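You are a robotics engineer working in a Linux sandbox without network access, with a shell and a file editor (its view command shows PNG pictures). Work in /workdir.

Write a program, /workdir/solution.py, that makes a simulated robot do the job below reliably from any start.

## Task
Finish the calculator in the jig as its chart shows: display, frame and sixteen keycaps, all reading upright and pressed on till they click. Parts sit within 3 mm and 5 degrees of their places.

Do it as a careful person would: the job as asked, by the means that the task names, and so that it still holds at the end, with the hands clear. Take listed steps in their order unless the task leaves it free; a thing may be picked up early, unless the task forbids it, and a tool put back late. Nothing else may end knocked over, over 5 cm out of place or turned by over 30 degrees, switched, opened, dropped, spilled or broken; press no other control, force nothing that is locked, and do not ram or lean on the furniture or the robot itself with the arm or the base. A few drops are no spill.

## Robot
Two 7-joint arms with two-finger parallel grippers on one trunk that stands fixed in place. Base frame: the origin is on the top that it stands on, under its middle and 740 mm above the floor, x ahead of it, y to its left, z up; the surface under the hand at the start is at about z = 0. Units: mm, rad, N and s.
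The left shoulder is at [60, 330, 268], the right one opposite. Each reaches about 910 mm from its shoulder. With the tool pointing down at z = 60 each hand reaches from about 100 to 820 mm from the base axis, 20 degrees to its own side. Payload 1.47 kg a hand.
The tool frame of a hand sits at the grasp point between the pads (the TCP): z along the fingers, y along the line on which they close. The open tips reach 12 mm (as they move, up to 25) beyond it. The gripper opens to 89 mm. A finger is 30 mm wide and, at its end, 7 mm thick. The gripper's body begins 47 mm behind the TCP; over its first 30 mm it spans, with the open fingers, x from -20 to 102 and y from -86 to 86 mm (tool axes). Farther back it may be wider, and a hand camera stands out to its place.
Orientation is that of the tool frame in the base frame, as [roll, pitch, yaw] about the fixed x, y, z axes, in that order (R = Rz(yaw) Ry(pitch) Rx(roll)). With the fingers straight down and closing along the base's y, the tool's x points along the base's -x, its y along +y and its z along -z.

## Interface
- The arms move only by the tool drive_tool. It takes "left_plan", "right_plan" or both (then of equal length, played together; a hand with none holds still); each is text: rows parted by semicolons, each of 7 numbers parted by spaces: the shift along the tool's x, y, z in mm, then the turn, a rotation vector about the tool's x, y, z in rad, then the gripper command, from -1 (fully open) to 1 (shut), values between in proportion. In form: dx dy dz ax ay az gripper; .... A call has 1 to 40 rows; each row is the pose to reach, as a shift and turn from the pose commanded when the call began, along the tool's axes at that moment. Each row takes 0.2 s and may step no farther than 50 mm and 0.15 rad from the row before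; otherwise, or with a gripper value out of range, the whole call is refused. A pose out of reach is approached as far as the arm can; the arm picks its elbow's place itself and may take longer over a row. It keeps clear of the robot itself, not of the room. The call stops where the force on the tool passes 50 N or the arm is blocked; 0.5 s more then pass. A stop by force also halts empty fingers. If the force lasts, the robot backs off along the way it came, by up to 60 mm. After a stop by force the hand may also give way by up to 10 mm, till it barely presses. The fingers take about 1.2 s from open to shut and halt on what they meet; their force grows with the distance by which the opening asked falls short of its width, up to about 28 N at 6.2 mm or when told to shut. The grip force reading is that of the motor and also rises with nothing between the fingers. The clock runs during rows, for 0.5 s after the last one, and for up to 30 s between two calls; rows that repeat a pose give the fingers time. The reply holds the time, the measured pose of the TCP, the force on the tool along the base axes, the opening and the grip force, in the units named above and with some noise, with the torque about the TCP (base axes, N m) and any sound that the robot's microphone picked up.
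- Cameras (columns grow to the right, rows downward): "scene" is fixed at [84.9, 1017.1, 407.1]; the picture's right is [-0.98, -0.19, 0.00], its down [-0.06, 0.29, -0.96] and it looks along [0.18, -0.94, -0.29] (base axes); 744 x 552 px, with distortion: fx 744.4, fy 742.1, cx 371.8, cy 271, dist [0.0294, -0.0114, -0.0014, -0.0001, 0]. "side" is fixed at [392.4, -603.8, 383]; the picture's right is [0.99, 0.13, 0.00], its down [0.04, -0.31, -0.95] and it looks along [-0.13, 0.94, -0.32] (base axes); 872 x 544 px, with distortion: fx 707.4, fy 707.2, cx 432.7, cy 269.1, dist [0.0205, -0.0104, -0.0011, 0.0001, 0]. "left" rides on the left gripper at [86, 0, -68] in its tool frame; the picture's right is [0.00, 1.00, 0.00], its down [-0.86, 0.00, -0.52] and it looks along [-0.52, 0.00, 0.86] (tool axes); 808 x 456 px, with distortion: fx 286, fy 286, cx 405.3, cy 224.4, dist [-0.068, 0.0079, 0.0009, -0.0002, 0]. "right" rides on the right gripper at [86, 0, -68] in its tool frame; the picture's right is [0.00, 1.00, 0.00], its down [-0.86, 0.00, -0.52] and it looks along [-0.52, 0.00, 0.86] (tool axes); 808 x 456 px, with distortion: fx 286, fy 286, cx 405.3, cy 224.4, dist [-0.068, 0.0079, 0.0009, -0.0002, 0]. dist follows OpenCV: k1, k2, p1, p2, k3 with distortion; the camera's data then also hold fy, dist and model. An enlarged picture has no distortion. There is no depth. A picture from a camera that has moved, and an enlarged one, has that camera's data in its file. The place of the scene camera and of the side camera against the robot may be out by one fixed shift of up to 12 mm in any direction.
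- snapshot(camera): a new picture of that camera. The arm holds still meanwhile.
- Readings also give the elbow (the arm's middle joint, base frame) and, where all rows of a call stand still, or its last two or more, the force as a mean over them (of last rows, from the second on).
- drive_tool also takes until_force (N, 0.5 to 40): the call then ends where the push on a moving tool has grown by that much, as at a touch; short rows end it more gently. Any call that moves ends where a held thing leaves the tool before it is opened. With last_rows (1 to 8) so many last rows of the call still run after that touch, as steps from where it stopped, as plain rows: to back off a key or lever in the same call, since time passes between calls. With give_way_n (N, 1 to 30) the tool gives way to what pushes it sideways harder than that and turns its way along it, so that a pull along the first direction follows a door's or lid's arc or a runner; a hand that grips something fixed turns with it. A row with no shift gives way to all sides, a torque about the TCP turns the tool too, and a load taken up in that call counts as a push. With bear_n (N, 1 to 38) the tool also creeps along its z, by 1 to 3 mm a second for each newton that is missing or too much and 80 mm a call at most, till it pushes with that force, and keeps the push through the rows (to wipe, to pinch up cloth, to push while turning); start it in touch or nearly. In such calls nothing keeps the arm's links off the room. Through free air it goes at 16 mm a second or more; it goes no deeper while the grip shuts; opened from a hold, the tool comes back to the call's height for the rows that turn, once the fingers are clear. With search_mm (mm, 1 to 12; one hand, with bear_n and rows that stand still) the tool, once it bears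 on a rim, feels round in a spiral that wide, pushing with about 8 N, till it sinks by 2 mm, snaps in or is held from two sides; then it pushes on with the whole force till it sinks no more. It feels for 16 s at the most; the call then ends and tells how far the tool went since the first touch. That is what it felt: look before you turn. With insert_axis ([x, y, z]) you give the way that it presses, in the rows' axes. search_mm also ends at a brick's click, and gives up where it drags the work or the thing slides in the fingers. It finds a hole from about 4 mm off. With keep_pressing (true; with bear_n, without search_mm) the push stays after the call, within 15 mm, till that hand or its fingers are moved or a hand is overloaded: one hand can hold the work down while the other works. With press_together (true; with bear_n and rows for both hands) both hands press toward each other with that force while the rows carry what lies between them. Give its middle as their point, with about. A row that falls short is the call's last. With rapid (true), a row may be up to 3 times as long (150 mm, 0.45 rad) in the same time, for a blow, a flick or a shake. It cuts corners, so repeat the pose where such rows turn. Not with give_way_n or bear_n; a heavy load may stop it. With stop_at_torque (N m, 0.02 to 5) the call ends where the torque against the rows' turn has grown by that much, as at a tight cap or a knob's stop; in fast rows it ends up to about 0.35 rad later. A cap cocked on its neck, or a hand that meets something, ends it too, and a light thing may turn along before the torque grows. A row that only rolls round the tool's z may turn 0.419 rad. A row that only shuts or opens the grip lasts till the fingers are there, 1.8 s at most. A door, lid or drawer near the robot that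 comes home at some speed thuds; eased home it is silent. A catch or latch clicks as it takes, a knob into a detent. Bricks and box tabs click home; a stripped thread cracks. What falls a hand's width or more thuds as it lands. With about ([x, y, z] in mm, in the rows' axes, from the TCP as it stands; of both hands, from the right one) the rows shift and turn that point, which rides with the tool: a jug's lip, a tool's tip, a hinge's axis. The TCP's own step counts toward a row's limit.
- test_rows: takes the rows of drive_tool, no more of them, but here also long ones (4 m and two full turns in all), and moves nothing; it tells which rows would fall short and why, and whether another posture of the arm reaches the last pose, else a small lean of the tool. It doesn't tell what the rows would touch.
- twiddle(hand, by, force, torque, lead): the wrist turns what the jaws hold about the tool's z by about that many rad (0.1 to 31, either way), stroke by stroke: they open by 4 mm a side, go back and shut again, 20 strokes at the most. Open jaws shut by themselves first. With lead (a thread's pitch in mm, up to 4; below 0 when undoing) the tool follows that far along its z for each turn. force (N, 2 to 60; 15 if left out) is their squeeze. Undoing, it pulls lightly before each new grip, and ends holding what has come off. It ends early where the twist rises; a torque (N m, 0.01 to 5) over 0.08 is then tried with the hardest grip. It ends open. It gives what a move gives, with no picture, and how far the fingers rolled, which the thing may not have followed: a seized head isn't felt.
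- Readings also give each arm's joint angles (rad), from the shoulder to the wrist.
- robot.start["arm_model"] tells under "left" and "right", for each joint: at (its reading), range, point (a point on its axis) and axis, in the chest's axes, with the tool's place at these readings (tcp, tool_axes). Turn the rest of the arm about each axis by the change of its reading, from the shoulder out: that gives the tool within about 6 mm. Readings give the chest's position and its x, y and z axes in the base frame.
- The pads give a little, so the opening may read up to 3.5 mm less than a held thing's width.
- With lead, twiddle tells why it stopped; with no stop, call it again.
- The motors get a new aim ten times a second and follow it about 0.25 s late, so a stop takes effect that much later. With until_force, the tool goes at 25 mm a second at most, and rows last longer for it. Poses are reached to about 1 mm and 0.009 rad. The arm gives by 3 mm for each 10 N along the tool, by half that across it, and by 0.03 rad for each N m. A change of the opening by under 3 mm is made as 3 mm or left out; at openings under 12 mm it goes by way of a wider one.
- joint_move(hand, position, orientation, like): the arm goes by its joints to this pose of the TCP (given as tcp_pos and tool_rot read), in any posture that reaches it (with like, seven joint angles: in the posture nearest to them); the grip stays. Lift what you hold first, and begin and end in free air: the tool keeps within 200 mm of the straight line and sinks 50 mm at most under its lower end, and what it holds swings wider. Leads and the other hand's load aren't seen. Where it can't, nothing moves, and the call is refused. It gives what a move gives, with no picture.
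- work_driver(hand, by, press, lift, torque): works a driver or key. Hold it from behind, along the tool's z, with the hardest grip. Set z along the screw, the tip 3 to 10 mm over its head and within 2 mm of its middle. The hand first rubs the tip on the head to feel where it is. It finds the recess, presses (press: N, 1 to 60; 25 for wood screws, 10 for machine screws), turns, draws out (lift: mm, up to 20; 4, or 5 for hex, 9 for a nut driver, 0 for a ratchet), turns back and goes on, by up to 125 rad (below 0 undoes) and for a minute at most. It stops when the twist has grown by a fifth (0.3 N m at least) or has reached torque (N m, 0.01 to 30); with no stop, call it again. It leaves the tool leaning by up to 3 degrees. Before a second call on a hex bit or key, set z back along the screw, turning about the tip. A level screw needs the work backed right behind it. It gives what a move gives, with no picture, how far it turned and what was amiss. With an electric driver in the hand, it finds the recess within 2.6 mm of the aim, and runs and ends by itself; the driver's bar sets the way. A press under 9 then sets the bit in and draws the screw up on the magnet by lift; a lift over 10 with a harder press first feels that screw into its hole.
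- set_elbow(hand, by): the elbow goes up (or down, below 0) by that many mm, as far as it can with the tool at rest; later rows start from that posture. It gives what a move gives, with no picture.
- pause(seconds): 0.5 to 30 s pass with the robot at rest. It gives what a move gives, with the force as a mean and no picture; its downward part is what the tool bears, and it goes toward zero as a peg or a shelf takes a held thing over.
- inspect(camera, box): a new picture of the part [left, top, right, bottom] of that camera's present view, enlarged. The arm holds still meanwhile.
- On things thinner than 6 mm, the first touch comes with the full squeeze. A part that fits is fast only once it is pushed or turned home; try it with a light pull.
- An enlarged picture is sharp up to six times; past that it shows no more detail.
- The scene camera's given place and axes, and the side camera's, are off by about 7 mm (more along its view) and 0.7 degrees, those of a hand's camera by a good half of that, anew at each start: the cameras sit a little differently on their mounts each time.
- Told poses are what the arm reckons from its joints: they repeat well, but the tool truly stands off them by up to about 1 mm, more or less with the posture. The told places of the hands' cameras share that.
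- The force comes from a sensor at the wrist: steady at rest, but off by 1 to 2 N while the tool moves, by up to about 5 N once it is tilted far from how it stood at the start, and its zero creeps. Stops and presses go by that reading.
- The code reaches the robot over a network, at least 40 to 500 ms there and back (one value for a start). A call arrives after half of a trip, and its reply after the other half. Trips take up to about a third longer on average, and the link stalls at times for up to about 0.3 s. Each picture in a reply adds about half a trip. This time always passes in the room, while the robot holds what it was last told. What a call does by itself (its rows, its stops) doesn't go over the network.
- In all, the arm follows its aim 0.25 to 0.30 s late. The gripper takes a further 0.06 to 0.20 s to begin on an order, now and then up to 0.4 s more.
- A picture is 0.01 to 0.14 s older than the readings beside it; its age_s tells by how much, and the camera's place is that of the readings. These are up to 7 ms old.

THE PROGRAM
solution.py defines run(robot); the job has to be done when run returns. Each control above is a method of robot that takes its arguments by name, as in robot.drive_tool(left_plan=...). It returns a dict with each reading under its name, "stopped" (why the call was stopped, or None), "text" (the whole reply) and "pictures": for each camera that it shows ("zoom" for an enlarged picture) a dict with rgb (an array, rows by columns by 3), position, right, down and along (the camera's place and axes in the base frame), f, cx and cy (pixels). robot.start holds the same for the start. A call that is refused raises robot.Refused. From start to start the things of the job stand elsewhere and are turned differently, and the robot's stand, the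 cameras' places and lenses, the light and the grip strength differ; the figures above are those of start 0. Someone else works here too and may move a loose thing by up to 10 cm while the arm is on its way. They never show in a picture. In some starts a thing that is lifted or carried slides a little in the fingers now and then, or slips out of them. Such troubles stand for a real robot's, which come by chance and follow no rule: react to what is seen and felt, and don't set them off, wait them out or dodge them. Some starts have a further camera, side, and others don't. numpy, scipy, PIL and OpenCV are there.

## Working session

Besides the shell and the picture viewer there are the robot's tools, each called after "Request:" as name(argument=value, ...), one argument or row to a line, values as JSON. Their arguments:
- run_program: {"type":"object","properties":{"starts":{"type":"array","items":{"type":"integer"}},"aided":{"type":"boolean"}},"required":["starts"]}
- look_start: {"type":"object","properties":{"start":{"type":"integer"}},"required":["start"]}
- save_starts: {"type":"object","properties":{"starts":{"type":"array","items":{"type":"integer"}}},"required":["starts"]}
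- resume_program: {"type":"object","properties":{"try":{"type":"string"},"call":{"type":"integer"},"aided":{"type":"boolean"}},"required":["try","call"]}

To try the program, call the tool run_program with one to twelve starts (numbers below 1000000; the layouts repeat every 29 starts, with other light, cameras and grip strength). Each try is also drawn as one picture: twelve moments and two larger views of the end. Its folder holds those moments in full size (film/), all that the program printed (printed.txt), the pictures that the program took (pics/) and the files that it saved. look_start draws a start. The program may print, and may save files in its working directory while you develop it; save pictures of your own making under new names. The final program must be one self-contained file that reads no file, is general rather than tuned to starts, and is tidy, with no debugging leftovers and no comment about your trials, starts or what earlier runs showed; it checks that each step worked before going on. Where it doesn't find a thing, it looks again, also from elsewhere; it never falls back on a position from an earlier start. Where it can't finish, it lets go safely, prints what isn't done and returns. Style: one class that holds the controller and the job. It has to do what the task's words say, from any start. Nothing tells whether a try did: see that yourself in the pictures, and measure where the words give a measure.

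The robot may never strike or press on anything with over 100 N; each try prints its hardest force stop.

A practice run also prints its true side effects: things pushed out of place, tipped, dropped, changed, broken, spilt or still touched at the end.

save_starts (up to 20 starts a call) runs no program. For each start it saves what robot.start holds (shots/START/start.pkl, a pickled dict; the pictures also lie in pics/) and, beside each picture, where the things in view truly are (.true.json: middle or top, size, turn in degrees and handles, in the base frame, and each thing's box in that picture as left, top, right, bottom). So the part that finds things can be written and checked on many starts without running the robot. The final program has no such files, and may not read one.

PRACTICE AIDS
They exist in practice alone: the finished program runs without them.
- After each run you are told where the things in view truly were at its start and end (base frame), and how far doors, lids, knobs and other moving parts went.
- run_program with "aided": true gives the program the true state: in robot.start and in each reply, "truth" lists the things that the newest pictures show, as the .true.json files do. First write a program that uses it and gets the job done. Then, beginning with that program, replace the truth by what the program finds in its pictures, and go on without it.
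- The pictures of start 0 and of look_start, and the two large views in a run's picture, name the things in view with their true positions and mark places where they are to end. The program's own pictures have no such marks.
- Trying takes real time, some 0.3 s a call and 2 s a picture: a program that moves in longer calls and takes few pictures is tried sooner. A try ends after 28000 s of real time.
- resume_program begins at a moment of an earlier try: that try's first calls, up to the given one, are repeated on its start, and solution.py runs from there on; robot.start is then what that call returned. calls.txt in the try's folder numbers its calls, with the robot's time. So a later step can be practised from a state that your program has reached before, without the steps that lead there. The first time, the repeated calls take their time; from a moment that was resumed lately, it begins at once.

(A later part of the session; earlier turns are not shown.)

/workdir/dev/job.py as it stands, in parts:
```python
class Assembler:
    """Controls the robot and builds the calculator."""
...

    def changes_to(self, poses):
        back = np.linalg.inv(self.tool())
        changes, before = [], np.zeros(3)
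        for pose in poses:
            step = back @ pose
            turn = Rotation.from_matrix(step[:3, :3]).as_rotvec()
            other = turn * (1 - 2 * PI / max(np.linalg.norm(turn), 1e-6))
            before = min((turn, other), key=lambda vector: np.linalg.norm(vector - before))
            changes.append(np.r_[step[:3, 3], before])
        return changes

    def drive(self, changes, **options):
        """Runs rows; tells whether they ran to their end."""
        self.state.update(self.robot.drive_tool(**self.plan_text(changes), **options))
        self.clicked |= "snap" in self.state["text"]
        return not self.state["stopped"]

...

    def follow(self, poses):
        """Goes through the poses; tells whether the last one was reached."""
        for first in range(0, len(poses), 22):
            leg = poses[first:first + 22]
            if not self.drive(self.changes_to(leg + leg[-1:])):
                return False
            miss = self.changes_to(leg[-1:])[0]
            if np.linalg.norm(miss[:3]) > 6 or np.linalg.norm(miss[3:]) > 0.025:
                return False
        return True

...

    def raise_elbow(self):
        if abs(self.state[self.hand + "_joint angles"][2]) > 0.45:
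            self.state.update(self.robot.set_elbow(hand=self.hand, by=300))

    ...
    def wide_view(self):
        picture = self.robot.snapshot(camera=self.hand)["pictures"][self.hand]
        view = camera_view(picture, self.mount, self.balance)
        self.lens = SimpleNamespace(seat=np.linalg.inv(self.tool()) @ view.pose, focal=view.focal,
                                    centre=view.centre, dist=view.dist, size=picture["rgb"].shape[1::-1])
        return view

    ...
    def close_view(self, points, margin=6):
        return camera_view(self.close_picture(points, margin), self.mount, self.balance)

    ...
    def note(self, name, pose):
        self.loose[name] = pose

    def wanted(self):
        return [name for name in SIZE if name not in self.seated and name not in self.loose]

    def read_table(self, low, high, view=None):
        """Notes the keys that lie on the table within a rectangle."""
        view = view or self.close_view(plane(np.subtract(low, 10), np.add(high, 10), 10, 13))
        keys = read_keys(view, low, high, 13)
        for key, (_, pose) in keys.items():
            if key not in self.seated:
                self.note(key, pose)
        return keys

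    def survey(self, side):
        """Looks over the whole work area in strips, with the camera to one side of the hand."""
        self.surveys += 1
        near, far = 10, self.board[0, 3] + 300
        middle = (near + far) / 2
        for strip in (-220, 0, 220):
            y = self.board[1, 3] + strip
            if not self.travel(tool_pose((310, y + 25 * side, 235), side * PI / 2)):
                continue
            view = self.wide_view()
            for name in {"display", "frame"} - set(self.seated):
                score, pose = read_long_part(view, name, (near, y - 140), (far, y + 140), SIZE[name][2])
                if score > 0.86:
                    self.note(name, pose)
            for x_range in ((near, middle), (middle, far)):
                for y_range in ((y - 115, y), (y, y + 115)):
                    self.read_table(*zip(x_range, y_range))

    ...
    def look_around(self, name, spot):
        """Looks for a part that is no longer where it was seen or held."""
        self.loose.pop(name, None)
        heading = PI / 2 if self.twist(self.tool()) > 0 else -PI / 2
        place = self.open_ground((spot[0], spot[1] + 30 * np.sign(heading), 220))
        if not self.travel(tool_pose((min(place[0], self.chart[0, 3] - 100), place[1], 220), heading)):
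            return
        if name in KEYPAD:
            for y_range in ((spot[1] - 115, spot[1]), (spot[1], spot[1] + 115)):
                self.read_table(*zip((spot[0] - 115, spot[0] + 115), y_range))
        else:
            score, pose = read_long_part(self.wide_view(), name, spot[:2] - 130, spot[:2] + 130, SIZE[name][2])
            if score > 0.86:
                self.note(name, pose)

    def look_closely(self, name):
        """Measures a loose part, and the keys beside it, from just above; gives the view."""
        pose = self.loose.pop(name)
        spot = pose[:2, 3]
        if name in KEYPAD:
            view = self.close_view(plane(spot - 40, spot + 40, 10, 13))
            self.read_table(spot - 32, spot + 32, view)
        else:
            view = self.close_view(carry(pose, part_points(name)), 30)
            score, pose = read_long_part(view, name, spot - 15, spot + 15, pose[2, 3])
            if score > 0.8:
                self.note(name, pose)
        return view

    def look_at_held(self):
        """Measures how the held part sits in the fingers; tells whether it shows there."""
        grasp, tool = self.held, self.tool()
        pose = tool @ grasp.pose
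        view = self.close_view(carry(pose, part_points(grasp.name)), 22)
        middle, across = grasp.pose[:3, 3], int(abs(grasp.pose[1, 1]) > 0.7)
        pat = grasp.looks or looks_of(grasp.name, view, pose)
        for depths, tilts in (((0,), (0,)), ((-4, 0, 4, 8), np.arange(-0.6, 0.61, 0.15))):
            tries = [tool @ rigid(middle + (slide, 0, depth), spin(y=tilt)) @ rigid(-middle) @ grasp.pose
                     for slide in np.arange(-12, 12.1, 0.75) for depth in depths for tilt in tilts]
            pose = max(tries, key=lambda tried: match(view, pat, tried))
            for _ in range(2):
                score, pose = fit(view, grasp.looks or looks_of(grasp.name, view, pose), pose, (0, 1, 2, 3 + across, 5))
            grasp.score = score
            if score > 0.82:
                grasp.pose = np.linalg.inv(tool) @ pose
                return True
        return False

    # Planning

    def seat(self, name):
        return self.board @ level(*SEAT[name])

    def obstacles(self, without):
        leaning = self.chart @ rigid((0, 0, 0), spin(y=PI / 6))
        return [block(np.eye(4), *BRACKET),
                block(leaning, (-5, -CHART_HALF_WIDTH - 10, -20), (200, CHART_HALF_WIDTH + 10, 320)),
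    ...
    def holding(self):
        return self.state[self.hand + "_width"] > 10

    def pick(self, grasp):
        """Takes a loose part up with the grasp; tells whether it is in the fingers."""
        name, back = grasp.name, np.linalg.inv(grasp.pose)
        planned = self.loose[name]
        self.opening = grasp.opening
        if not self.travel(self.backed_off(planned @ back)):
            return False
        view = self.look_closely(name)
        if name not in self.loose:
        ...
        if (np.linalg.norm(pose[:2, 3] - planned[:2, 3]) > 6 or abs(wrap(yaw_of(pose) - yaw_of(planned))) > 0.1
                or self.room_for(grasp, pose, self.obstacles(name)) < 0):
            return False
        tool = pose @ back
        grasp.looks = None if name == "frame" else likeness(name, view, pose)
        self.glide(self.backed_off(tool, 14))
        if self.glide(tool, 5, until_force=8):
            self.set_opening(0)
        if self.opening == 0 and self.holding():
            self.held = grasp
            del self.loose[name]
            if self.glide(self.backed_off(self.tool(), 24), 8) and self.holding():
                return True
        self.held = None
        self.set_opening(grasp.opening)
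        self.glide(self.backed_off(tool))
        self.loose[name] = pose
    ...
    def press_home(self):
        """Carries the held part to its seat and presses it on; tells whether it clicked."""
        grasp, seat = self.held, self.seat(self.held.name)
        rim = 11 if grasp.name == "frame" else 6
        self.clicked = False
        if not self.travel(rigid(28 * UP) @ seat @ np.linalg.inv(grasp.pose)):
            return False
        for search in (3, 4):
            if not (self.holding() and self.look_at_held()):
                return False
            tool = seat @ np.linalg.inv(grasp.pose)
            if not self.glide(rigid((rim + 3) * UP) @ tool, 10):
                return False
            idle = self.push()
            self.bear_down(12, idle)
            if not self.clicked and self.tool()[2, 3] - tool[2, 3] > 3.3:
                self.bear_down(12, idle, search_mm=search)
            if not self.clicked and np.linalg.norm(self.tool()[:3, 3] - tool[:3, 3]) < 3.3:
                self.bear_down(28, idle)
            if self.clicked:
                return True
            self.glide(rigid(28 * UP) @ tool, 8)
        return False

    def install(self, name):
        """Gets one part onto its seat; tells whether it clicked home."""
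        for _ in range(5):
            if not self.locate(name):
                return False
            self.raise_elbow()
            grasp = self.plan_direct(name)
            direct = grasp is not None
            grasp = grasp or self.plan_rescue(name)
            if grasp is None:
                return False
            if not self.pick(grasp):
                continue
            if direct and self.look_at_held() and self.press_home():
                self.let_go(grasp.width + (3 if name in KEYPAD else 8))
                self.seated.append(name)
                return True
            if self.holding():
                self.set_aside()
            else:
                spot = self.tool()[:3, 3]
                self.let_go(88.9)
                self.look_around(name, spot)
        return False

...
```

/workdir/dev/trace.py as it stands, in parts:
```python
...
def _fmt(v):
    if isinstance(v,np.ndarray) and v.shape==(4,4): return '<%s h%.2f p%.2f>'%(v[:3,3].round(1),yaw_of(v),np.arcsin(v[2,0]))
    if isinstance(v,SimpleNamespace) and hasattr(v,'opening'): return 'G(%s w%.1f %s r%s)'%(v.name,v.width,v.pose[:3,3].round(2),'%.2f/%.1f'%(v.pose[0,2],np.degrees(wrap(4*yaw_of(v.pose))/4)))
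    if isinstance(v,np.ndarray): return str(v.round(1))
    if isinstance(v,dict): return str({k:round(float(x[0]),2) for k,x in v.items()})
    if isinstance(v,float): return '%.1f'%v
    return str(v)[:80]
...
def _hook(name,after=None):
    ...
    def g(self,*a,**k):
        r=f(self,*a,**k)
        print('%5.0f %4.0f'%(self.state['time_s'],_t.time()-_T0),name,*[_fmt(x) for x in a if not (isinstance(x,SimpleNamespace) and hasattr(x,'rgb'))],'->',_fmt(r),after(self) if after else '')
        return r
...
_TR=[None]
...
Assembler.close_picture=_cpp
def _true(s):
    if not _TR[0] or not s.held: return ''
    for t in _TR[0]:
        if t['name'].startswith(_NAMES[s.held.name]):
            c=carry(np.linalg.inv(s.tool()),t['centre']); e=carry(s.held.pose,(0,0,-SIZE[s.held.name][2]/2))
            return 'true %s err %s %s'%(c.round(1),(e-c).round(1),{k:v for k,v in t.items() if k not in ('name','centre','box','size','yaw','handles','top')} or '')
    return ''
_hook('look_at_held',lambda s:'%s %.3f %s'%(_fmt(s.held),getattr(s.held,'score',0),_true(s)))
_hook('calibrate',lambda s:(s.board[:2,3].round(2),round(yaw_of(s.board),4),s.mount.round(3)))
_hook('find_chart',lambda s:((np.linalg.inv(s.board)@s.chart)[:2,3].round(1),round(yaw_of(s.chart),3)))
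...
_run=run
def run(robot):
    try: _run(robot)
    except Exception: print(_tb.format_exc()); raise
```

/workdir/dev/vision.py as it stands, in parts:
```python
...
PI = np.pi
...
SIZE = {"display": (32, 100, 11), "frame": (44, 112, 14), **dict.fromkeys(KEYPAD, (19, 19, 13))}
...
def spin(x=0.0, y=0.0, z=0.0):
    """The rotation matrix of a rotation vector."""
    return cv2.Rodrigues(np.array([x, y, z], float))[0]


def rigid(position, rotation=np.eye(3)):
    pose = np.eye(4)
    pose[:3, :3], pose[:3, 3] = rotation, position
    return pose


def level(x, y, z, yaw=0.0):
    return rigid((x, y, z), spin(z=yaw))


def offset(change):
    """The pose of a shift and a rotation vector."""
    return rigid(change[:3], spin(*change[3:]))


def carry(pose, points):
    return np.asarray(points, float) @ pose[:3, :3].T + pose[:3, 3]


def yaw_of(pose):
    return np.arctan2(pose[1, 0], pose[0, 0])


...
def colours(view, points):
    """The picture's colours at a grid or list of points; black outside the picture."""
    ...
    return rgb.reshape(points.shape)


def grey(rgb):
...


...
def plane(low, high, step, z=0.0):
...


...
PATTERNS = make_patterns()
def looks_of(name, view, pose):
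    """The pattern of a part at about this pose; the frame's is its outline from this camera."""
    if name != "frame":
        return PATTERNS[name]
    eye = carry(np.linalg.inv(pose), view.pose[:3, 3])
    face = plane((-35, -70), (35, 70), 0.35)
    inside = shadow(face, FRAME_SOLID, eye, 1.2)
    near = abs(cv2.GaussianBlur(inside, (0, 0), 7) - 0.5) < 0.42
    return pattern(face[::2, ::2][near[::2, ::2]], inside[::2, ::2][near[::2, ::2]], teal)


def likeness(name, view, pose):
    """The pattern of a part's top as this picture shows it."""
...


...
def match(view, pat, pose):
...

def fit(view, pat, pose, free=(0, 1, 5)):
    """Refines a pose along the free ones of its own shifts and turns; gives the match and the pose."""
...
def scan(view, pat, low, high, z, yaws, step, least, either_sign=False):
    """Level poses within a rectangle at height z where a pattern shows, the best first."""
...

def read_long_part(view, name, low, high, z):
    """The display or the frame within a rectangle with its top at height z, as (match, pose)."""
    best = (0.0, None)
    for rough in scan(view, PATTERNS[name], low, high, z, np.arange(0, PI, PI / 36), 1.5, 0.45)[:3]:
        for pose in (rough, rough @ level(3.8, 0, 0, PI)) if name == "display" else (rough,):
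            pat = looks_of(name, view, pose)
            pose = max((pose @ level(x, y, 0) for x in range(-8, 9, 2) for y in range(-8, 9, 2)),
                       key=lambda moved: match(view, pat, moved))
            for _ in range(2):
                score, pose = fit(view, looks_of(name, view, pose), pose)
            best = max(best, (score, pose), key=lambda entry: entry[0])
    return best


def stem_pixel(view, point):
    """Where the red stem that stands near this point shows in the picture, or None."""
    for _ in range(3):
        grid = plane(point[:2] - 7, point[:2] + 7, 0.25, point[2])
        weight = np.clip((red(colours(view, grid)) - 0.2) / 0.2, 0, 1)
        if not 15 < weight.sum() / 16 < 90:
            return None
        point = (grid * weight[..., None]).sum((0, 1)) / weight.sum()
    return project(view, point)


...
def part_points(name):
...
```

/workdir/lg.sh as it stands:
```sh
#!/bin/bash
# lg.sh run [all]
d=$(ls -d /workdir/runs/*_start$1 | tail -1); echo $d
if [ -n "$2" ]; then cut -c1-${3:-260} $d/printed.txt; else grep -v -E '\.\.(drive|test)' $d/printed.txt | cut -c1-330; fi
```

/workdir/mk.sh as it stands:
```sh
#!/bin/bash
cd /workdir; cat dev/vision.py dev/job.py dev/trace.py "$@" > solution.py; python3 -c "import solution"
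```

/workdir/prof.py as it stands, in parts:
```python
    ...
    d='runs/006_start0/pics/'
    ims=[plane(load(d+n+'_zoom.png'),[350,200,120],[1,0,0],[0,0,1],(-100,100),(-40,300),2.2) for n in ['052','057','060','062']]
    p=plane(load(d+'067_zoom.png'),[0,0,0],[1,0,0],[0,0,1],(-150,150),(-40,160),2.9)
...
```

```bash
cd /workdir; python3 - <<'E'
s=open('dev/vision.py').read()
def swap(start,end,new):
    global s
    a=s.index(start); b=s.index(end,a)
    s=s[:a]+new+s[b:]
swap("def read_long_part","def stem_pixel",'''def label_contrast(view, pose):
    """How much lettering shows where the display has its label, under the screen."""
    return abs(np.diff(grey(colours(view, carry(pose, plane((-12, -9), (-8.5, 9), 0.25)))), axis=1)).mean()


def read_long_part(view, name, low, high, z):
    """The pose of the display or the frame within a rectangle with its top at height z, or None."""
    best, found = 0.76, None
    for rough in scan(view, PATTERNS[name], low, high, z, np.arange(0, PI, PI / 36), 1.5, 0.4)[:4]:
        pat = looks_of(name, view, rough)
        pose = max((rough @ level(x, y, 0) for x in range(-8, 9, 2) for y in range(-8, 9, 2)),
                   key=lambda moved: match(view, pat, moved))
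        for _ in range(2):
            score, pose = fit(view, looks_of(name, view, pose), pose)
        if name == "display":
            pose = max((pose, pose @ level(3.8, 0, 0, PI)), key=lambda turned: label_contrast(view, turned))
            score, pose = fit(view, looks_of(name, view, pose), pose)
        if score > best:
            best, found = score, pose
    return found


''')
s=s.replace('''    if name != "frame":
        return PATTERNS[name]
''','''    if name != "frame":
        return PATTERNS["screen" if name == "display" else name]
''')
s=s.replace('''def carry(pose''','''def change_of(pose):
    return np.r_[pose[:3, 3], Rotation.from_matrix(pose[:3, :3]).as_rotvec()]


def between(start, goal, step):
    """Poses on the straight way to the goal, none farther from the last than step mm or a row's turn."""
    change = change_of(np.linalg.inv(start) @ goal)
    rows = int(max(np.linalg.norm(change[:3]) / step, np.linalg.norm(change[3:]) / 0.13)) + 1
    return [start @ offset(change * row / rows) for row in range(1, rows + 1)]


def carry(pose''')
open('dev/vision.py','w').write(s)

s=open('dev/job.py').read()
swap("    def changes_to","    def drive",'''    def changes_to(self, poses):
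        back = np.linalg.inv(self.tool())
        changes, before = [], np.zeros(3)
        for pose in poses:
            shift, turn = np.split(change_of(back @ pose), 2)
            other = turn * (1 - 2 * PI / max(np.linalg.norm(turn), 1e-6))
            before = min((turn, other), key=lambda vector: np.linalg.norm(vector - before))
            changes.append(np.r_[shift, before])
        return changes

''')
swap("    def follow","    def raise_elbow",'''    def follow(self, way):
        """Goes through the poses; tells whether the last one was reached."""
        poses = [pose for start, goal in zip([self.tool()] + way, way) for pose in between(start, goal, 42)]
        for first in range(0, len(poses), 22):
            leg = poses[first:first + 22]
            if not self.drive(self.changes_to(leg + leg[-1:])):
                return False
            miss = self.changes_to(leg[-1:])[0]
            if np.linalg.norm(miss[:3]) > 6 or np.linalg.norm(miss[3:]) > 0.02:
                return False
        return True

    def glide(self, goal, step=30.0, **options):
        """Goes straight to a pose nearby; tells whether nothing stopped it."""
        return self.drive(self.changes_to(between(self.tool(), goal, step))[:40], **options)

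''')
s=s.replace('''                score, pose = read_long_part(view, name, (near, y - 140), (far, y + 140), SIZE[name][2])
                if score > 0.86:
                    self.note(name, pose)
''','''                self.note(name, read_long_part(view, name, (near, y - 140), (far, y + 140), SIZE[name][2]))
''').replace('''            score, pose = read_long_part(self.wide_view(), name, spot[:2] - 130, spot[:2] + 130, SIZE[name][2])
            if score > 0.86:
                self.note(name, pose)
''','''            self.note(name, read_long_part(self.wide_view(), name, spot[:2] - 130, spot[:2] + 130, SIZE[name][2]))
''').replace('''            score, pose = read_long_part(view, name, spot - 15, spot + 15, pose[2, 3])
            if score > 0.8:
                self.note(name, pose)
''','''            self.note(name, read_long_part(view, name, spot - 15, spot + 15, pose[2, 3]))
''').replace('''        self.loose[name] = pose

    def wanted(self):
        return [name for name in SIZE if name not in self.seated and name not in self.loose]
''','''        if pose is not None and name not in self.seated:
            self.loose[name] = pose
''').replace('''            if key not in self.seated:
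                self.note(key, pose)
        return keys''','''            self.note(key, pose)
        return keys''')
swap("    def look_at_held","    # Planning",'''    def look_at_grip(self, grasp, pose):
        """Measures the gripped part while it still lies on the table; tells whether it is as planned."""
        tool = self.tool()
        view = self.close_view(carry(pose, part_points(grasp.name)), 22)
        pat = grasp.looks or looks_of(grasp.name, view, pose)
        along = spin(z=yaw_of(tool))[:, 0]
        pose = max((rigid(slide * along) @ pose for slide in np.arange(-4, 4.1, 0.5)),
                   key=lambda tried: match(view, pat, tried))
        score, pose = fit(view, pat, pose)
        grasp.pose = np.linalg.inv(tool) @ pose
        grasp.looks = grasp.looks and likeness(grasp.name, view, pose)
        grasp.score = score
        return score > 0.7

    def look_at_held(self):
        """Measures how far the held part has slid or swung between the pads; tells whether it shows there."""
        grasp, tool = self.held, self.tool()
        pose = tool @ grasp.pose
        view = self.close_view(carry(pose, part_points(grasp.name)), 22)
        middle, swing = grasp.pose[:3, 3], 3 + int(abs(grasp.pose[1, 1]) > 0.7)
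        pat = grasp.looks or looks_of(grasp.name, view, pose)
        for depths, tilts in (((0,), (0,)), ((-4, 0, 4, 8), np.arange(-0.45, 0.46, 0.15))):
            tries = [tool @ rigid(middle + (slide, 0, depth), spin(y=tilt)) @ rigid(-middle) @ grasp.pose
                     for slide in np.arange(-12, 12.1, 0.6) for depth in depths for tilt in tilts]
            pose = max(tries, key=lambda tried: match(view, pat, tried))
            for _ in range(2):
                score, pose = fit(view, grasp.looks or looks_of(grasp.name, view, pose), pose, (0, 1, 2, swing))
            grasp.score = score
            if score > 0.78:
                grasp.pose = np.linalg.inv(tool) @ pose
                return True
        return False

''')
s=s.replace("    def pick(self, grasp):","    def pick(self, grasp, measured):").replace("if self.opening == 0 and self.holding():","if self.opening == 0 and self.holding() and (not measured or self.look_at_grip(grasp, pose)):")
s=s.replace("if not self.pick(grasp):","if not self.pick(grasp, direct):").replace("if direct and self.look_at_held() and self.press_home():","if direct and self.press_home():")
s=s.replace('''            tool = seat @ np.linalg.inv(grasp.pose)
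            if not self.glide(rigid((rim''','''            tool = seat @ np.linalg.inv(grasp.pose)
            if abs(tool[2, 0]) > 0.3:
                return False
            if not self.glide(rigid((rim''')
open('dev/job.py','w').write(s)
t=open('dev/trace.py').read()
t=t.replace("def _true(s):\n    if not _TR[0] or not s.held: return ''","def _true(s,held=None):\n    held=held or s.held\n    if not _TR[0] or not held: return ''").replace("_NAMES[s.held.name]","_NAMES[held.name]").replace("e=carry(s.held.pose,(0,0,-SIZE[s.held.name][2]/2))","e=carry(held.pose,(0,0,-SIZE[held.name][2]/2))")
t=t.replace("{k:v for k,v in t.items() if k not in ('name','centre','box','size','yaw','handles','top')} or '')","'tilt %s'%t.get('tilt'))")
t=t.replace("_hook('calibrate'","""_lg=Assembler.look_at_grip
def _lgg(self,g,p):
    r=_lg(self,g,p); print('%5.0f      grip'%self.state['time_s'],r,_fmt(g),'%.3f'%g.score,_true(self,g)); return r
Assembler.look_at_grip=_lgg
_hook('calibrate'""")
t=t.replace("    try: _run(robot)\n","""    import sys,builtins
    log=open('log.txt','w'); pr=builtins.print
    def p2(*a,**k): pr(*a,file=log,flush=True)
    builtins.print=p2
    try: _run(robot)
""")
open('dev/trace.py','w').write(t)
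E
sed -i 's#printed.txt#log.txt#g' lg.sh; ./mk.sh
```

```text
(no output)
```

Request:
run_program(
  starts=[0,2,3,4],
  aided=true,
)

```text
start 0: the program ran to its end; ended at 657 s after 526 calls; force stops 0; side effects: none; picture: runs/015_start0/film.png
truly, at the start (base frame, mm): display module middle [477.0, 355.0, 6.0], turned 62.0 degrees; display frame middle [477.0, -14.0, 7.0], turned -87.0 degrees; seven keycap middle [138.0, 227.0, 7.0], turned 8.0 degrees; eight keycap middle [138.0, 79.0, 7.0], turned 131.0 degrees; nine keycap middle [205.0, 371.0, 7.0], turned -93.0 degrees; divide keycap middle [189.0, 203.0, 7.0], turned -43.0 degrees; four keycap middle [136.0, 267.0, 7.0], turned -174.0 degrees; five keycap middle [403.0, 302.0, 7.0], turned -178.0 degrees; six keycap middle [290.0, 355.0, 7.0], turned 154.0 degrees; times keycap middle [505.0, 181.0, 7.0], turned 163.0 degrees; one keycap middle [243.0, 16.0, 7.0], turned -77.0 degrees; two keycap middle [313.0, 285.0, 7.0], turned -30.0 degrees; three keycap middle [187.0, 287.0, 7.0], turned -32.0 degrees; minus keycap middle [337.0, 39.0, 7.0], turned 155.0 degrees; clear keycap middle [301.0, -43.0, 7.0], turned 42.0 degrees; zero keycap middle [334.0, 325.0, 7.0], turned -80.0 degrees
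truly, at the end (base frame, mm): display module middle [408.0, 170.0, 27.0], turned -90.0 degrees; display frame middle [408.0, 170.0, 28.0], turned -90.0 degrees; seven keycap middle [351.0, 199.0, 34.0], turned -106.0 degrees; eight keycap middle [203.0, 102.0, 10.0], turned -40.0 degrees; nine keycap middle [352.0, 156.0, 32.0], turned -90.0 degrees; divide keycap middle [352.0, 128.0, 32.0], turned -90.0 degrees; four keycap middle [323.0, 212.0, 32.0], turned -90.0 degrees; five keycap middle [323.0, 184.0, 32.0], turned -90.0 degrees; six keycap middle [323.0, 156.0, 32.0], turned -90.0 degrees; times keycap middle [323.0, 128.0, 32.0], turned -90.0 degrees; one keycap middle [294.0, 212.0, 32.0], turned -90.0 degrees; two keycap middle [294.0, 184.0, 33.0], turned -90.0 degrees; three keycap middle [294.0, 156.0, 32.0], turned -90.0 degrees; minus keycap middle [295.0, 128.0, 33.0], turned -90.0 degrees; clear keycap middle [265.0, 212.0, 32.0], turned -90.0 degrees; zero keycap middle [265.0, 184.0, 32.0], turned -90.0 degrees

start 2: the program ran to its end; ended at 639 s after 392 calls; force stops 0; side effects: none; picture: runs/015_start2/film.png
truly, at the start (base frame, mm): display module middle [176.0, 731.0, 6.0], turned 159.0 degrees; display frame middle [446.0, 278.0, 7.0], turned -7.0 degrees; seven keycap middle [430.0, 599.0, 7.0], turned -86.0 degrees; eight keycap middle [293.0, 264.0, 7.0], turned 162.0 degrees; nine keycap middle [177.0, 269.0, 7.0], turned -7.0 degrees; divide keycap middle [486.0, 350.0, 7.0], turned -171.0 degrees; four keycap middle [341.0, 212.0, 7.0], turned 125.0 degrees; five keycap middle [364.0, 633.0, 7.0], turned -87.0 degrees; six keycap middle [303.0, 345.0, 7.0], turned 109.0 degrees; times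 keycap middle [318.0, 653.0, 7.0], turned 111.0 degrees; one keycap middle [112.0, 450.0, 7.0], turned -74.0 degrees; two keycap middle [442.0, 677.0, 7.0], turned 17.0 degrees; three keycap middle [250.0, 275.0, 7.0], turned 136.0 degrees; minus keycap middle [314.0, 606.0, 7.0], turned -166.0 degrees; clear keycap middle [357.0, 309.0, 7.0], turned 106.0 degrees; zero keycap middle [206.0, 639.0, 7.0], turned -57.0 degrees
truly, at the end (base frame, mm): display module middle [408.0, 470.0, 27.0], turned -90.0 degrees; display frame middle [408.0, 470.0, 28.0], turned -90.0 degrees; seven keycap middle [352.0, 512.0, 32.0], turned -90.0 degrees; eight keycap middle [352.0, 484.0, 32.0], turned -90.0 degrees; nine keycap middle [352.0, 456.0, 32.0], turned -90.0 degrees; divide keycap middle [352.0, 428.0, 32.0], turned -90.0 degrees; four keycap middle [323.0, 512.0, 32.0], turned -90.0 degrees; five keycap middle [323.0, 484.0, 32.0], turned -90.0 degrees; six keycap middle [323.0, 456.0, 32.0], turned -90.0 degrees; times keycap middle [323.0, 428.0, 32.0], turned -90.0 degrees; one keycap middle [294.0, 512.0, 32.0], turned -90.0 degrees; two keycap middle [294.0, 484.0, 32.0], turned -90.0 degrees; three keycap middle [294.0, 456.0, 32.0], turned -90.0 degrees; minus keycap middle [294.0, 428.0, 32.0], turned -90.0 degrees; clear keycap middle [265.0, 512.0, 32.0], turned -90.0 degrees; zero keycap middle [265.0, 484.0, 32.0], turned -90.0 degrees

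start 3: the program ran to its end; ended at 661 s after 425 calls; force stops 0; side effects: none; picture: runs/015_start3/film.png
truly, at the start (base frame, mm): display module middle [446.0, 637.0, 6.0], turned -85.0 degrees; display frame middle [492.0, 363.0, 7.0], turned -95.0 degrees; seven keycap middle [318.0, 593.0, 7.0], turned -86.0 degrees; eight keycap middle [218.0, 579.0, 7.0], turned 121.0 degrees; nine keycap middle [246.0, 282.0, 7.0], turned 70.0 degrees; divide keycap middle [249.0, 623.0, 7.0], turned 71.0 degrees; four keycap middle [419.0, 323.0, 7.0], turned -168.0 degrees; five keycap middle [58.0, 504.0, 7.0], turned 123.0 degrees; six keycap middle [492.0, 510.0, 7.0], turned -121.0 degrees; times keycap middle [467.0, 210.0, 7.0], turned -47.0 degrees; one keycap middle [291.0, 336.0, 7.0], turned -57.0 degrees; two keycap middle [301.0, 663.0, 7.0], turned 174.0 degrees; three keycap middle [36.0, 560.0, 7.0], turned 9.0 degrees; minus keycap middle [398.0, 656.0, 7.0], turned 20.0 degrees; clear keycap middle [137.0, 441.0, 7.0], turned 29.0 degrees; zero keycap middle [187.0, 390.0, 7.0], turned -30.0 degrees
truly, at the end (base frame, mm): display module middle [408.0, 470.0, 27.0], turned -90.0 degrees; display frame middle [408.0, 470.0, 28.0], turned 90.0 degrees; seven keycap middle [352.0, 512.0, 32.0], turned -90.0 degrees; eight keycap middle [352.0, 484.0, 32.0], turned -90.0 degrees; nine keycap middle [352.0, 456.0, 32.0], turned -90.0 degrees; divide keycap middle [352.0, 428.0, 32.0], turned -89.0 degrees; four keycap middle [323.0, 512.0, 32.0], turned -90.0 degrees; five keycap middle [323.0, 484.0, 32.0], turned -90.0 degrees; six keycap middle [323.0, 456.0, 32.0], turned -90.0 degrees; times keycap middle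 [323.0, 428.0, 32.0], turned -90.0 degrees; one keycap middle [294.0, 512.0, 32.0], turned -90.0 degrees; two keycap middle [294.0, 484.0, 32.0], turned -90.0 degrees; three keycap middle [294.0, 456.0, 32.0], turned -90.0 degrees; minus keycap middle [294.0, 428.0, 32.0], turned -90.0 degrees; clear keycap middle [265.0, 512.0, 33.0], turned -90.0 degrees; zero keycap middle [265.0, 484.0, 32.0], turned -90.0 degrees

start 4: the program ran to its end; ended at 666 s after 461 calls; force stops 1, the hardest at 50 N; side effects: none; picture: runs/015_start4/film.png
truly, at the start (base frame, mm): display module middle [437.0, 221.0, 6.0], turned 97.0 degrees; display frame middle [395.0, -48.0, 7.0], turned -102.0 degrees; seven keycap middle [375.0, 315.0, 7.0], turned -32.0 degrees; eight keycap middle [217.0, -47.0, 7.0], turned -103.0 degrees; nine keycap middle [260.0, -110.0, 7.0], turned 117.0 degrees; divide keycap middle [438.0, 71.0, 7.0], turned 154.0 degrees; four keycap middle [87.0, 12.0, 7.0], turned -152.0 degrees; five keycap middle [306.0, 295.0, 7.0], turned -16.0 degrees; six keycap middle [245.0, 245.0, 7.0], turned -20.0 degrees; times keycap middle [138.0, -71.0, 7.0], turned -177.0 degrees; one keycap middle [239.0, 298.0, 7.0], turned -115.0 degrees; two keycap middle [209.0, 1.0, 7.0], turned -172.0 degrees; three keycap middle [85.0, 177.0, 7.0], turned 7.0 degrees; minus keycap middle [54.0, 136.0, 7.0], turned 94.0 degrees; clear keycap middle [150.0, 2.0, 7.0], turned 70.0 degrees; zero keycap middle [145.0, 191.0, 7.0], turned -165.0 degrees
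truly, at the end (base frame, mm): display module middle [358.0, 120.0, 27.0], turned -90.0 degrees; display frame middle [358.0, 120.0, 28.0], turned 90.0 degrees; seven keycap middle [302.0, 162.0, 32.0], turned -90.0 degrees; eight keycap middle [302.0, 134.0, 32.0], turned -90.0 degrees; nine keycap middle [302.0, 106.0, 32.0], turned -90.0 degrees; divide keycap middle [302.0, 78.0, 32.0], turned -89.0 degrees; four keycap middle [273.0, 162.0, 32.0], turned -90.0 degrees; five keycap middle [273.0, 134.0, 32.0], turned -90.0 degrees; six keycap middle [273.0, 106.0, 32.0], turned -90.0 degrees; times keycap middle [273.0, 78.0, 32.0], turned -89.0 degrees; one keycap middle [244.0, 162.0, 32.0], turned -90.0 degrees; two keycap middle [244.0, 134.0, 32.0], turned -89.0 degrees; three keycap middle [244.0, 106.0, 32.0], turned -90.0 degrees; minus keycap middle [244.0, 78.0, 32.0], turned -90.0 degrees; clear keycap middle [215.0, 162.0, 32.0], turned -90.0 degrees; zero keycap middle [215.0, 134.0, 32.0], turned -90.0 degrees
```

```bash
cd /workdir; cat > ev.sh <<'E'
#!/bin/bash
# ev.sh start... : only the unusual events
for s in "$@"; do d=$(ls -d /workdir/runs/*_start$s | tail -1); echo "== $d"
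python3 - $d/log.txt <<'P'
import sys,re
L=[l.rstrip() for l in open(sys.argv[1]) if '..drive' not in l and '..test' not in l]
blk=[];n=0
for l in L:
    blk.append(l)
    if ' survey -1' in l and n==0:
        n=1; print(' '.join(re.sub(r'.*None |array|np.float64','',x) for x in blk[:2])); [print(x[:170]) for x in blk[2:-1]]; blk=[]
    elif ' install ' in l:
        t='\n'.join(blk); odd=re.search('False|STOPPED|rescue|None$|look_around|survey|set_aside|search',t.replace('-> None','')) and not ('frame' in l and t.count('False')==1 and 'STOPPED' not in t)
        g=[np for np in re.findall(r'G\(\S+ w\S+ \[([^\]]*)\] r(\S+)/',t)]
        v=[list(map(float,a.split()))+[20*float(b)] for a,b in g]
        slid=len(v)>2 and max(abs(x-y) for x,y in zip(v[-1],v[1]))>1.2
        if odd or slid: [print(re.sub(r'array|np.float64|stopped in |\(left hand\)','',x)[:170]) for x in blk if not re.search(r'plan_direct.*G\(.*r-?0.00|pick.*True|press_home -> True',x)]
        blk=[]
for x in blk: print(x[:200])
P
done
E
chmod +x ev.sh; ./ev.sh 0
```

```text
== /workdir/runs/015_start0
(([308.51, 169.48]), (0.0004), ([-0.138, -1.326,  5.882,  0.001,  0.002, -0.006])) (([231.2,  10.9]), (-0.016))
   92      grip True G(display w32.0 [-0.44  0.14 16.7 ] r0.00/-0.1) 0.860 true [ 0.4 -0.4 21.7] err [-0.9  0.5  0.5] tilt 0
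  100  112 look_at_held -> True G(display w32.0 [ 0.04  0.38 17.02] r0.00/-0.1) 0.930 true [ 0.6 -0.1 21.5] err [-0.6  0.4  1. ] tilt 0
  104  114 bear_down 12 -0.2 -> None (([409.2, 168.7,  53.9]), False)
  113      STOPPED <[408.4 171.5  48.3] h-1.57 p0.01> row 3 : it sank and bears again, or is held from two sides; the commanded pose is now th
  113  121 bear_down 12 -0.2 -> None (([408.4, 171.5,  48.3]), True)
  115  122 install display -> True
  136  142 plan_direct 7 -> G(7 w19.0 [-6.39  0.   18.64] r-0.20/0.0)
  145      grip True G(7 w19.0 [-7.76  0.59 18.62] r-0.20/0.0) 0.902 true [-5.8  0.3 24.3] err [-0.7  0.3  0.6] tilt 0
  152      STOPPED <[341.1 210.6  82.5] h3.14 p-0.20> row 22 : the held thing left the tool; the commanded pose is now the measured one
  152  150 press_home -> False
  160  155 look_around 7 [341.1 210.6  82.5] -> None
  179  179 survey 1 -> None
  200  205 survey -1 -> None
  200  205 install 7 -> False
  213      grip True G(8 w19.0 [ 0.22  0.49 17.8 ] r0.00/0.2) 0.920 true [ 0.4 -0.9 23.8] err [-0.2  1.4  0.5] tilt 0
  217      STOPPED <[258.7 117.5  81.7] h0.22 p0.00> row 11 : the held thing left the tool; the commanded pose is now the measured one
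  217  213 press_home -> False
  225  218 look_around 8 [258.7 117.5  81.7] -> None
  225  218 install 8 -> False
  272  249 plan_direct 4 -> None
  272  259 plan_rescue 4 -> G(4 w19.0 [-1.95 -0.   19.64] r-0.34/0.0)
  295      STOPPED <[343.3 400.3  30.5] h-0.40 p-0.35> row 5 : the force on the tool changed by as much as was asked; the commanded pose now li
  297  268 set_aside -> None
  307      grip True G(4 w19.0 [-0.1   0.27 17.8 ] r0.00/-0.0) 0.771 true [ 0.1 -0.4 23.8] err [-0.3  0.7  0.5] tilt 0
  311  277 look_at_held -> True G(4 w19.0 [ 0.29  0.02 17.22] r-0.00/-0.0) 0.826 true [ 1.2 -0.2 24.4] err [-0.9  0.2 -0.7] tilt 0
  315  279 bear_down 12 -0.1 -> None (([323.8, 211.3,  60. ]), False)
  333  294 bear_down 12 -0.1 -> None (([320.7, 212.1,  58.4]), False)
  334  296 look_at_held -> True G(4 w19.0 [ 0.23 -0.13 17.35] r0.00/-0.0) 0.825 true [ 0.9 -0.4 24.4] err [-0.7  0.2 -0.6] tilt 0
  337  298 bear_down 12 -0.3 -> None (([324.3, 210.9,  61.5]), False)
  342      STOPPED <[322.6 211.   55.8] h1.57 p0.00> row 3 : it sank and bears again, or is held from two sides; the commanded pose is now th
  342  302 bear_down 12 -0.3 -> None (([322.6, 211. ,  55.8]), True)
  345  303 install 4 -> True
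  440      grip True G(2 w19.0 [-0.64  0.01 17.2 ] r-0.00/-0.5) 0.867 true [-0.  -0.9 23.2] err [-0.6  0.9  0.5] tilt 0
  445  368 look_at_held -> True G(2 w19.0 [-0.62  0.45 17.63] r-0.01/-0.5) 0.925 true [-0.3 -0.1 24.3] err [-0.3  0.6 -0.2] tilt 0
  448  370 bear_down 12 -0.6 -> None (([294.5, 184.5,  56.4]), False)
  450  371 bear_down 28 -0.6 -> None (([294.6, 184.5,  56.4]), True)
  453  372 install 2 -> True
  453  376 plan_direct 3 -> G(3 w19.0 [-1.49  0.   17.65] r-0.20/-0.0)
  461      grip False G(3 w19.0 [ 2.16 -0.45 16.7 ] r-0.20/-0.5) -0.030 true [-0.9  0.5 23.4] err [ 4.3 -0.9 -0.3] tilt 0
  464  385 plan_direct 3 -> G(3 w19.0 [-1.49  0.   17.65] r-0.20/-0.0)
  472      grip False G(3 w19.0 [-5.35 -1.23 17.82] r-0.20/-0.2) 0.029 true [-0.   0.6 22.9] err [-4.  -1.8  1.3] tilt 0
  475  393 plan_direct 3 -> G(3 w19.0 [-1.49  0.   17.65] r-0.20/-0.0)
  483      grip True G(3 w19.0 [-1.53  0.63 16.65] r-0.20/0.1) 0.937 true [-0.   0.3 22.5] err [-0.2  0.4  0.5] tilt 0
  488  402 look_at_held -> True G(3 w19.0 [-0.4   0.16 16.34] r-0.21/0.1) 0.930 true [ 0.5  0.8 22.7] err [ 0.5 -0.6  0. ] tilt 0
  491  404 bear_down 12 -0.7 -> None (([294.9, 151.9,  56.4]), False)
  493  406 bear_down 28 -0.7 -> None (([295. , 152.4,  56.3]), False)
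  494  408 look_at_held -> True G(3 w19.0 [-0.6   0.55 16.26] r-0.21/0.1) 0.932 true [ 0.7  0.8 22.5] err [ 0.  -0.3  0.2] tilt 0
  497  411 bear_down 12 -0.5 -> None (([294.6, 151.3,  55.9]), False)
  499  413 bear_down 28 -0.5 -> None (([295.1, 151.5,  56. ]), False)
  501  414 press_home -> False
  506      STOPPED <[259.6  24.9  28.9] h-1.90 p-0.21> row 4 : the force on the tool changed by as much as was asked; the commanded pose now li
  508  418 set_aside -> None
  515      grip True G(3 w19.0 [-0.08  0.36 17.5 ] r0.00/0.1) 0.939 true [ 0.1  0.3 23.5] err [-0.2  0.1  0.5] tilt 0
  518  426 look_at_held -> True G(3 w19.0 [ 0.17  0.61 17.74] r-0.00/0.1) 0.963 true [-0.5  0.5 24.6] err [ 0.6  0.2 -0.4] tilt 0
  522  428 bear_down 12 -0.6 -> None (([294.7, 155.7,  55.6]), True)
  524  430 install 3 -> True
  585      grip True G(0 w19.0 [-0.46  0.62 18.2 ] r-0.00/-0.0) 0.918 true [-0.   0.9 24.2] err [-0.4 -0.3  0.5] tilt 0
  589  470 look_at_held -> True G(0 w19.0 [-0.28  0.24 20.04] r-0.01/-0.0) 0.962 true [ 0.1  0.9 26.7] err [-0.4 -0.7 -0.2] tilt 0
  592  472 bear_down 12 -0.5 -> None (([265.8, 183.6,  58.2]), True)
  595  473 install 0 -> True
  623      grip True G(+ w19.0 [ 1.07  0.24 17.1 ] r-0.00/0.3) 0.907
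  626      STOPPED <[212.9 -19.8  60.6] h-1.34 p0.00> row 8 : the held thing left the tool; the commanded pose is now the measured one
  626  494 press_home -> False
  633  498 look_around + [212.9 -19.8  60.6] -> None
  641      grip True G(+ w19.0 [-1.08  0.53 18.3 ] r0.00/-0.0) 0.930
  650  508 look_at_held -> True G(+ w19.0 [-0.8  -0.03 17.76] r0.00/-0.0) 0.913
  653  510 bear_down 12 -0.8 -> None (([265.4, 127.8,  56.5]), True)
  655  512 install + -> True
  655  512 install 7 -> False
  655  512 install 8 -> False
Not fitted: ['7', '8']
```

```bash
cd /workdir; ./ev.sh 2 3 4 | grep -v -E 'grip True|plan_direct' | cut -c1-150
```

```text
== /workdir/runs/015_start2
(([307.95, 470.14]), (-0.0005), ([ 4.236, -2.988, -2.123, -0.007, -0.001, -0.004])) (([231. ,   1.9]), (0.005))
  123  116 look_at_held -> True G(display w32.0 [-0.21  0.32 17.01] r0.00/-0.0) 0.968 true [ 0.6 -0.1 22.8] err [-0.8  0.5 -0.3] tilt 0
  127  119 bear_down 12 -0.7 -> None (([408.3, 470.7,  50.1]), False)
  130  121 bear_down 28 -0.7 -> None (([408.2, 470.6,  48.9]), True)
  134  122 install display -> True
  484      grip False G(- w19.0 [-3.93 -0.3  17.78] r0.00/-0.3) 0.443 true [ 0.4 -0.2 23.8] err [-4.3 -0.1  0.5] tilt 0
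  503  329 look_at_held -> True G(- w19.0 [ 0.93  0.18 16.69] r-0.00/-0.1) 0.954 true [ 0.7  0.3 24. ] err [ 0.3 -0.2 -0.8] tilt 0
  508  332 bear_down 12 0.1 -> None (([293.8, 427.8,  55.5]), True)
  510  333 install - -> True
  622  397 look_at_held -> True G(+ w19.0 [-0.93  0.47 17.62] r-0.00/-0.2) 0.937
  625  399 bear_down 12 0.1 -> None (([264.9, 427.2,  56.7]), False)
  628  401 bear_down 28 0.1 -> None (([264.8, 427.3,  55.8]), True)
  631  402 install + -> True
Not fitted: []
== /workdir/runs/015_start3
(([308.63, 469.91]), (0.0006), ([ 3.115, -0.376,  0.695, -0.001,  0.   ,  0.001])) (([228.2,  21.9]), (-0.008))
  135  126 look_at_held -> True G(frame w44.0 [ 1.79 -0.12 15.96] r-0.01/-0.2) 0.857 true [ 1.5  0.2 23.5] err [ 0.3 -0.4 -0.5] tilt 0
  140  128 bear_down 12 -0.1 -> None (([408.5, 471.6,  53.1]), False)
  142  130 bear_down 28 -0.1 -> None (([408.5, 471.7,  51.8]), True)
  146  132 install frame -> True
  363  248 look_at_held -> True G(x w19.0 [ 4.6  -0.4  18.27] r0.00/-0.2) 0.925 true [ 5.   0.2 24.9] err [-0.5 -0.6 -0.1] tilt 0
  368  250 bear_down 12 0.2 -> None (([322.9, 432.5,  60.6]), False)
  374      STOPPED <[323.9 431.   61.1] h-1.57 p-0.01> row 3 : it sank and bears again, or is held from two sides; the commanded pose is now th
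  374  254 bear_down 12 0.2 -> None (([323.9, 431. ,  61.1]), False)
  375  256 look_at_held -> True G(x w19.0 [ 4.53 -0.53 18.01] r0.00/-0.2) 0.927 true [ 5.  -0.5 24.7] err [-0.5 -0.  -0.2] tilt 0
  379  258 bear_down 12 0.2 -> None (([323.3, 432.9,  61.4]), False)
  386      STOPPED <[324.9 430.8  61. ] h-1.56 p-0.01> row 3 : it sank and bears again, or is held from two sides; the commanded pose is now th
  387  262 bear_down 12 0.2 -> None (([324.7, 431. ,  61.1]), False)
  388  263 press_home -> False
  394      STOPPED <[411.4 334.1  31. ] h-1.95 p0.01> row 4 : the force on the tool changed by as much as was asked; the commanded pose now li
  397  266 set_aside -> None
  415  276 look_at_held -> True G(x w19.0 [ 0.02  0.54 17.22] r0.00/0.0) 0.978 true [ 0.8 -0.4 24. ] err [-0.7  1.  -0.3] tilt 0
  419  278 bear_down 12 0.1 -> None (([322.8, 427.7,  55.4]), True)
  422  280 install x -> True
  515  334 look_at_held -> False G(- w19.0 [-0.34  0.23 18.5 ] r0.01/-0.6) 0.351 true [ 0.2 -0.4 24.1] err [-0.6  0.6  0.9] tilt 1
  515  334 press_home -> False
  523      STOPPED <[305.5 328.5  31.2] h-1.98 p0.01> row 4 : the force on the tool changed by as much as was asked; the commanded pose now li
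  526  339 set_aside -> None
  544  349 look_at_held -> True G(- w19.0 [-0.56  0.19 16.91] r-0.00/-0.2) 0.957 true [ 0.2 -0.5 23.4] err [-0.8  0.7  0. ] tilt 0
  548  352 bear_down 12 0.2 -> None (([294.4, 428.1,  55.3]), True)
  551  353 install - -> True
  571  370 look_at_held -> True G(C w19.0 [-2.57 -0.35 17.39] r-0.20/-0.2) 0.885 true [-0.3  0.3 23.4] err [-0.9 -0.7  0.3] tilt 0
  576  373 bear_down 12 0.1 -> None (([264.6, 506.7,  55.7]), False)
  578  375 bear_down 28 0.1 -> None (([264.7, 506.8,  55.5]), True)
  582  376 install C -> True
Not fitted: []
== /workdir/runs/015_start4
(([258.52, 120.02]), (-0.0004), ([-2.937, -2.947,  0.452,  0.004,  0.007,  0.004])) (([227.5,  -8.8]), (-0.012))
  134      STOPPED <[381.4 -19.9  81.7] h-1.27 p-0.00> row 6 : the held thing left the tool; the commanded pose is now the measured one
  134  129 press_home -> False
  137      STOPPED <[364.  -64.5  38.3] h-1.35 p-0.00> row 1 : the force on the tool passed its limit at 50 N (the readings are from after the
  141  132 set_aside -> None
  163  148 look_at_held -> True G(frame w44.0 [ 0.14 -0.3  14.65] r-0.01/0.3) 0.869 true [ 0.2  0.4 22.4] err [ 0.1 -0.7 -0.8] tilt 0
  168  150 bear_down 12 0.0 -> None (([358.7, 119.8,  51.9]), False)
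  170  152 bear_down 28 0.0 -> None (([358.6, 120. ,  50.4]), True)
  174  153 install frame -> True
  267  214 plan_rescue 4 -> G(4 w19.0 [-10.41   0.    22.73] r-0.34/0.0)
  290      STOPPED <[214.3 -70.   31. ] h0.66 p-0.35> row 5 : the force on the tool changed by as much as was asked; the commanded pose now li
  293  223 set_aside -> None
  311  235 look_at_held -> True G(4 w19.0 [-0.15  0.   17.36] r-0.01/0.2) 0.949 true [ 0.2 -0.  23.7] err [-0.3  0.   0.2] tilt 0
  315  237 bear_down 12 0.5 -> None (([273. , 161.8,  55.2]), True)
  318  239 install 4 -> True
  454  324 look_at_held -> True G(3 w19.0 [-2.86 -0.21 17.65] r-0.20/-0.2) 0.949 true [-0.6 -0.1 24.6] err [-1.  -0.1 -0.6] tilt 0
  458  327 bear_down 12 -0.2 -> None (([237.8, 106.9,  56. ]), False)
  460  329 bear_down 28 -0.2 -> None (([237.3, 106.3,  55.8]), True)
  464  331 install 3 -> True
  485  344 look_at_held -> True G(- w19.0 [-0.46  0.23 17.3 ] r-0.01/0.1) 0.960 true [ 1.1  0.6 23.4] err [-1.5 -0.3  0.4] tilt 0
  489  346 bear_down 12 0.4 -> None (([244.4,  78.1,  56.6]), False)
  491  348 bear_down 28 0.4 -> None (([243.9,  78.6,  55.5]), True)
  494  350 install - -> True
  506      grip False G(C w19.0 [ 3.17 -0.2  17.11] r0.00/-1.0) 0.219 true [ 0.9 -0.3 23.1] err [2.3 0.2 0.5] tilt 0
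  527  372 look_at_held -> True G(C w19.0 [-0.12 -0.01 17.22] r-0.00/-0.5) 0.950 true [ 1.4 -0.1 23.7] err [-1.5  0.1  0. ] tilt 0
  531  375 bear_down 12 0.6 -> None (([215.2, 161.9,  55.2]), True)
  534  376 install C -> True
  560  402 plan_rescue = -> G(= w19.0 [-9.   0.  17.5] r0.00/0.0)
  580      STOPPED <[382.1 273.4  30.6] h1.38 p-0.00> row 5 : the force on the tool changed by as much as was asked; the commanded pose now li
  583  411 set_aside -> None
  597      grip False G(= w19.0 [-3.3  -0.25 17.69] r0.00/0.5) 0.425
  614  429 look_at_held -> True G(= w19.0 [-0.23 -0.23 17.48] r0.00/-0.1) 0.977
  618  432 bear_down 12 0.3 -> None (([215. , 106.6,  55.3]), True)
  620  433 install = -> True
  632      STOPPED <[237.9   7.   77. ] h-1.72 p-0.00> row 4 : the held thing left the tool; the commanded pose is now the measured one
  632  440 press_home -> False
  638  444 look_around + [237.9   7.   77. ] -> None
  652  453 look_at_held -> True G(+ w19.0 [-0.24 -0.35 17.95] r0.00/-0.4) 0.968
  656  455 bear_down 12 0.4 -> None (([215.3,  78.4,  55.8]), True)
  658  456 install + -> True
Not fitted: []
```

```bash
cd /workdir; ls runs/015_start0/pics | grep zoom.png | sort -n | tr '\n' ' ' | sed 's/_zoom.png//g'; ./lg.sh 0 all 230 | awk '$1>=144 && $1<=153 || $1>=213 && $1<=218|| $1>=622 && $1<=627' | grep drive
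```

```text
013 015 018 020 022 025 027 035 037 038 039 043 045 046 047 051 052 054 055 061 066 071 082 087 091 115 120 128 129 133 135 136 137 140 141 142 143 147 148 149 150 155 156 157 158 161 162 163 164 168 169 170 171 176 181 188 189 203 207 211 222 226 229 239 255 259 262 270 280 285 288 298 302 305 316 320 323 333 337 340 352 356 359 379 384 400 404 420 424 428 435 452 456 459 469 473 477 487 491 496 506 510 513 524 528 531 541 545 552 553 557 561 565 572   145      ..drive 4  <[139.8 215.6  29.7] h-1.43 p-0.20> F [0.2, 0.1, -0.1] w 18.7 q [ 1.8 -1.  -1.1  3.2 -1.1  1.2  0.3] elb 438.7 
  146      ..drive 4  <[140.3 210.8  54.1] h-1.43 p-0.20> F [0.1, 0.0, -0.3] w 18.7 q [ 1.8 -1.1 -1.   3.1 -0.9  1.3  0.3] elb 420.9 
  152      ..drive 22  <[341.1 210.6  82.5] h3.14 p-0.20> F [-0.3, 0.2, -0.1] w 0.0 q [ 1.7 -1.3 -1.3  2.8 -1.4  1.4 -1.7] elb 355.0 ['stopped in row 22 (left hand): the held thing left the tool; the commanded pose is now the meas
  213      ..drive 4  <[137.   78.7  30.8] h-0.85 p0.00> F [0.1, -0.1, 0.0] w 18.7 q [ 0.6 -0.3  0.9  3.   0.6  0.4  0.1] elb 558.0 
  215      ..drive 4  <[137.2  78.9  55.2] h-0.85 p0.01> F [0.1, 0.0, -0.2] w 18.7 q [ 0.6 -0.4  0.8  2.9  0.6  0.6  0. ] elb 548.2 
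  217      ..drive 23  <[258.7 117.5  81.7] h0.22 p0.00> F [0.4, -0.3, 0.0] w 0.0 q [ 0.1 -0.4  0.8  2.8  0.5  0.7  0.7] elb 548.1 ['stopped in row 11 (left hand): the held thing left the tool; the commanded pose is now the measur
  623      ..drive 4  <[183.8 -56.9  30.1] h-2.09 p-0.00> F [0.0, 0.2, -0.3] w 19.2 q [ 1.5  0.2 -0.2  2.5  0.1  0.5 -0.9] elb 545.9 
  624      ..drive 4  <[183.5 -57.1  53.7] h-2.09 p-0.00> F [0.1, 0.1, -0.7] w 18.7 q [ 1.5  0.1 -0.2  2.5  0.1  0.6 -0.9] elb 552.9 
  626      ..drive 23  <[212.9 -19.8  60.6] h-1.34 p0.00> F [0.3, 0.0, -0.6] w 0.0 q [ 1.4  0.  -0.3  2.6  0.   0.5 -0.2] elb 559.1 ['stopped in row 8 (left hand): the held thing left the tool; the commanded pose is now the measur
```

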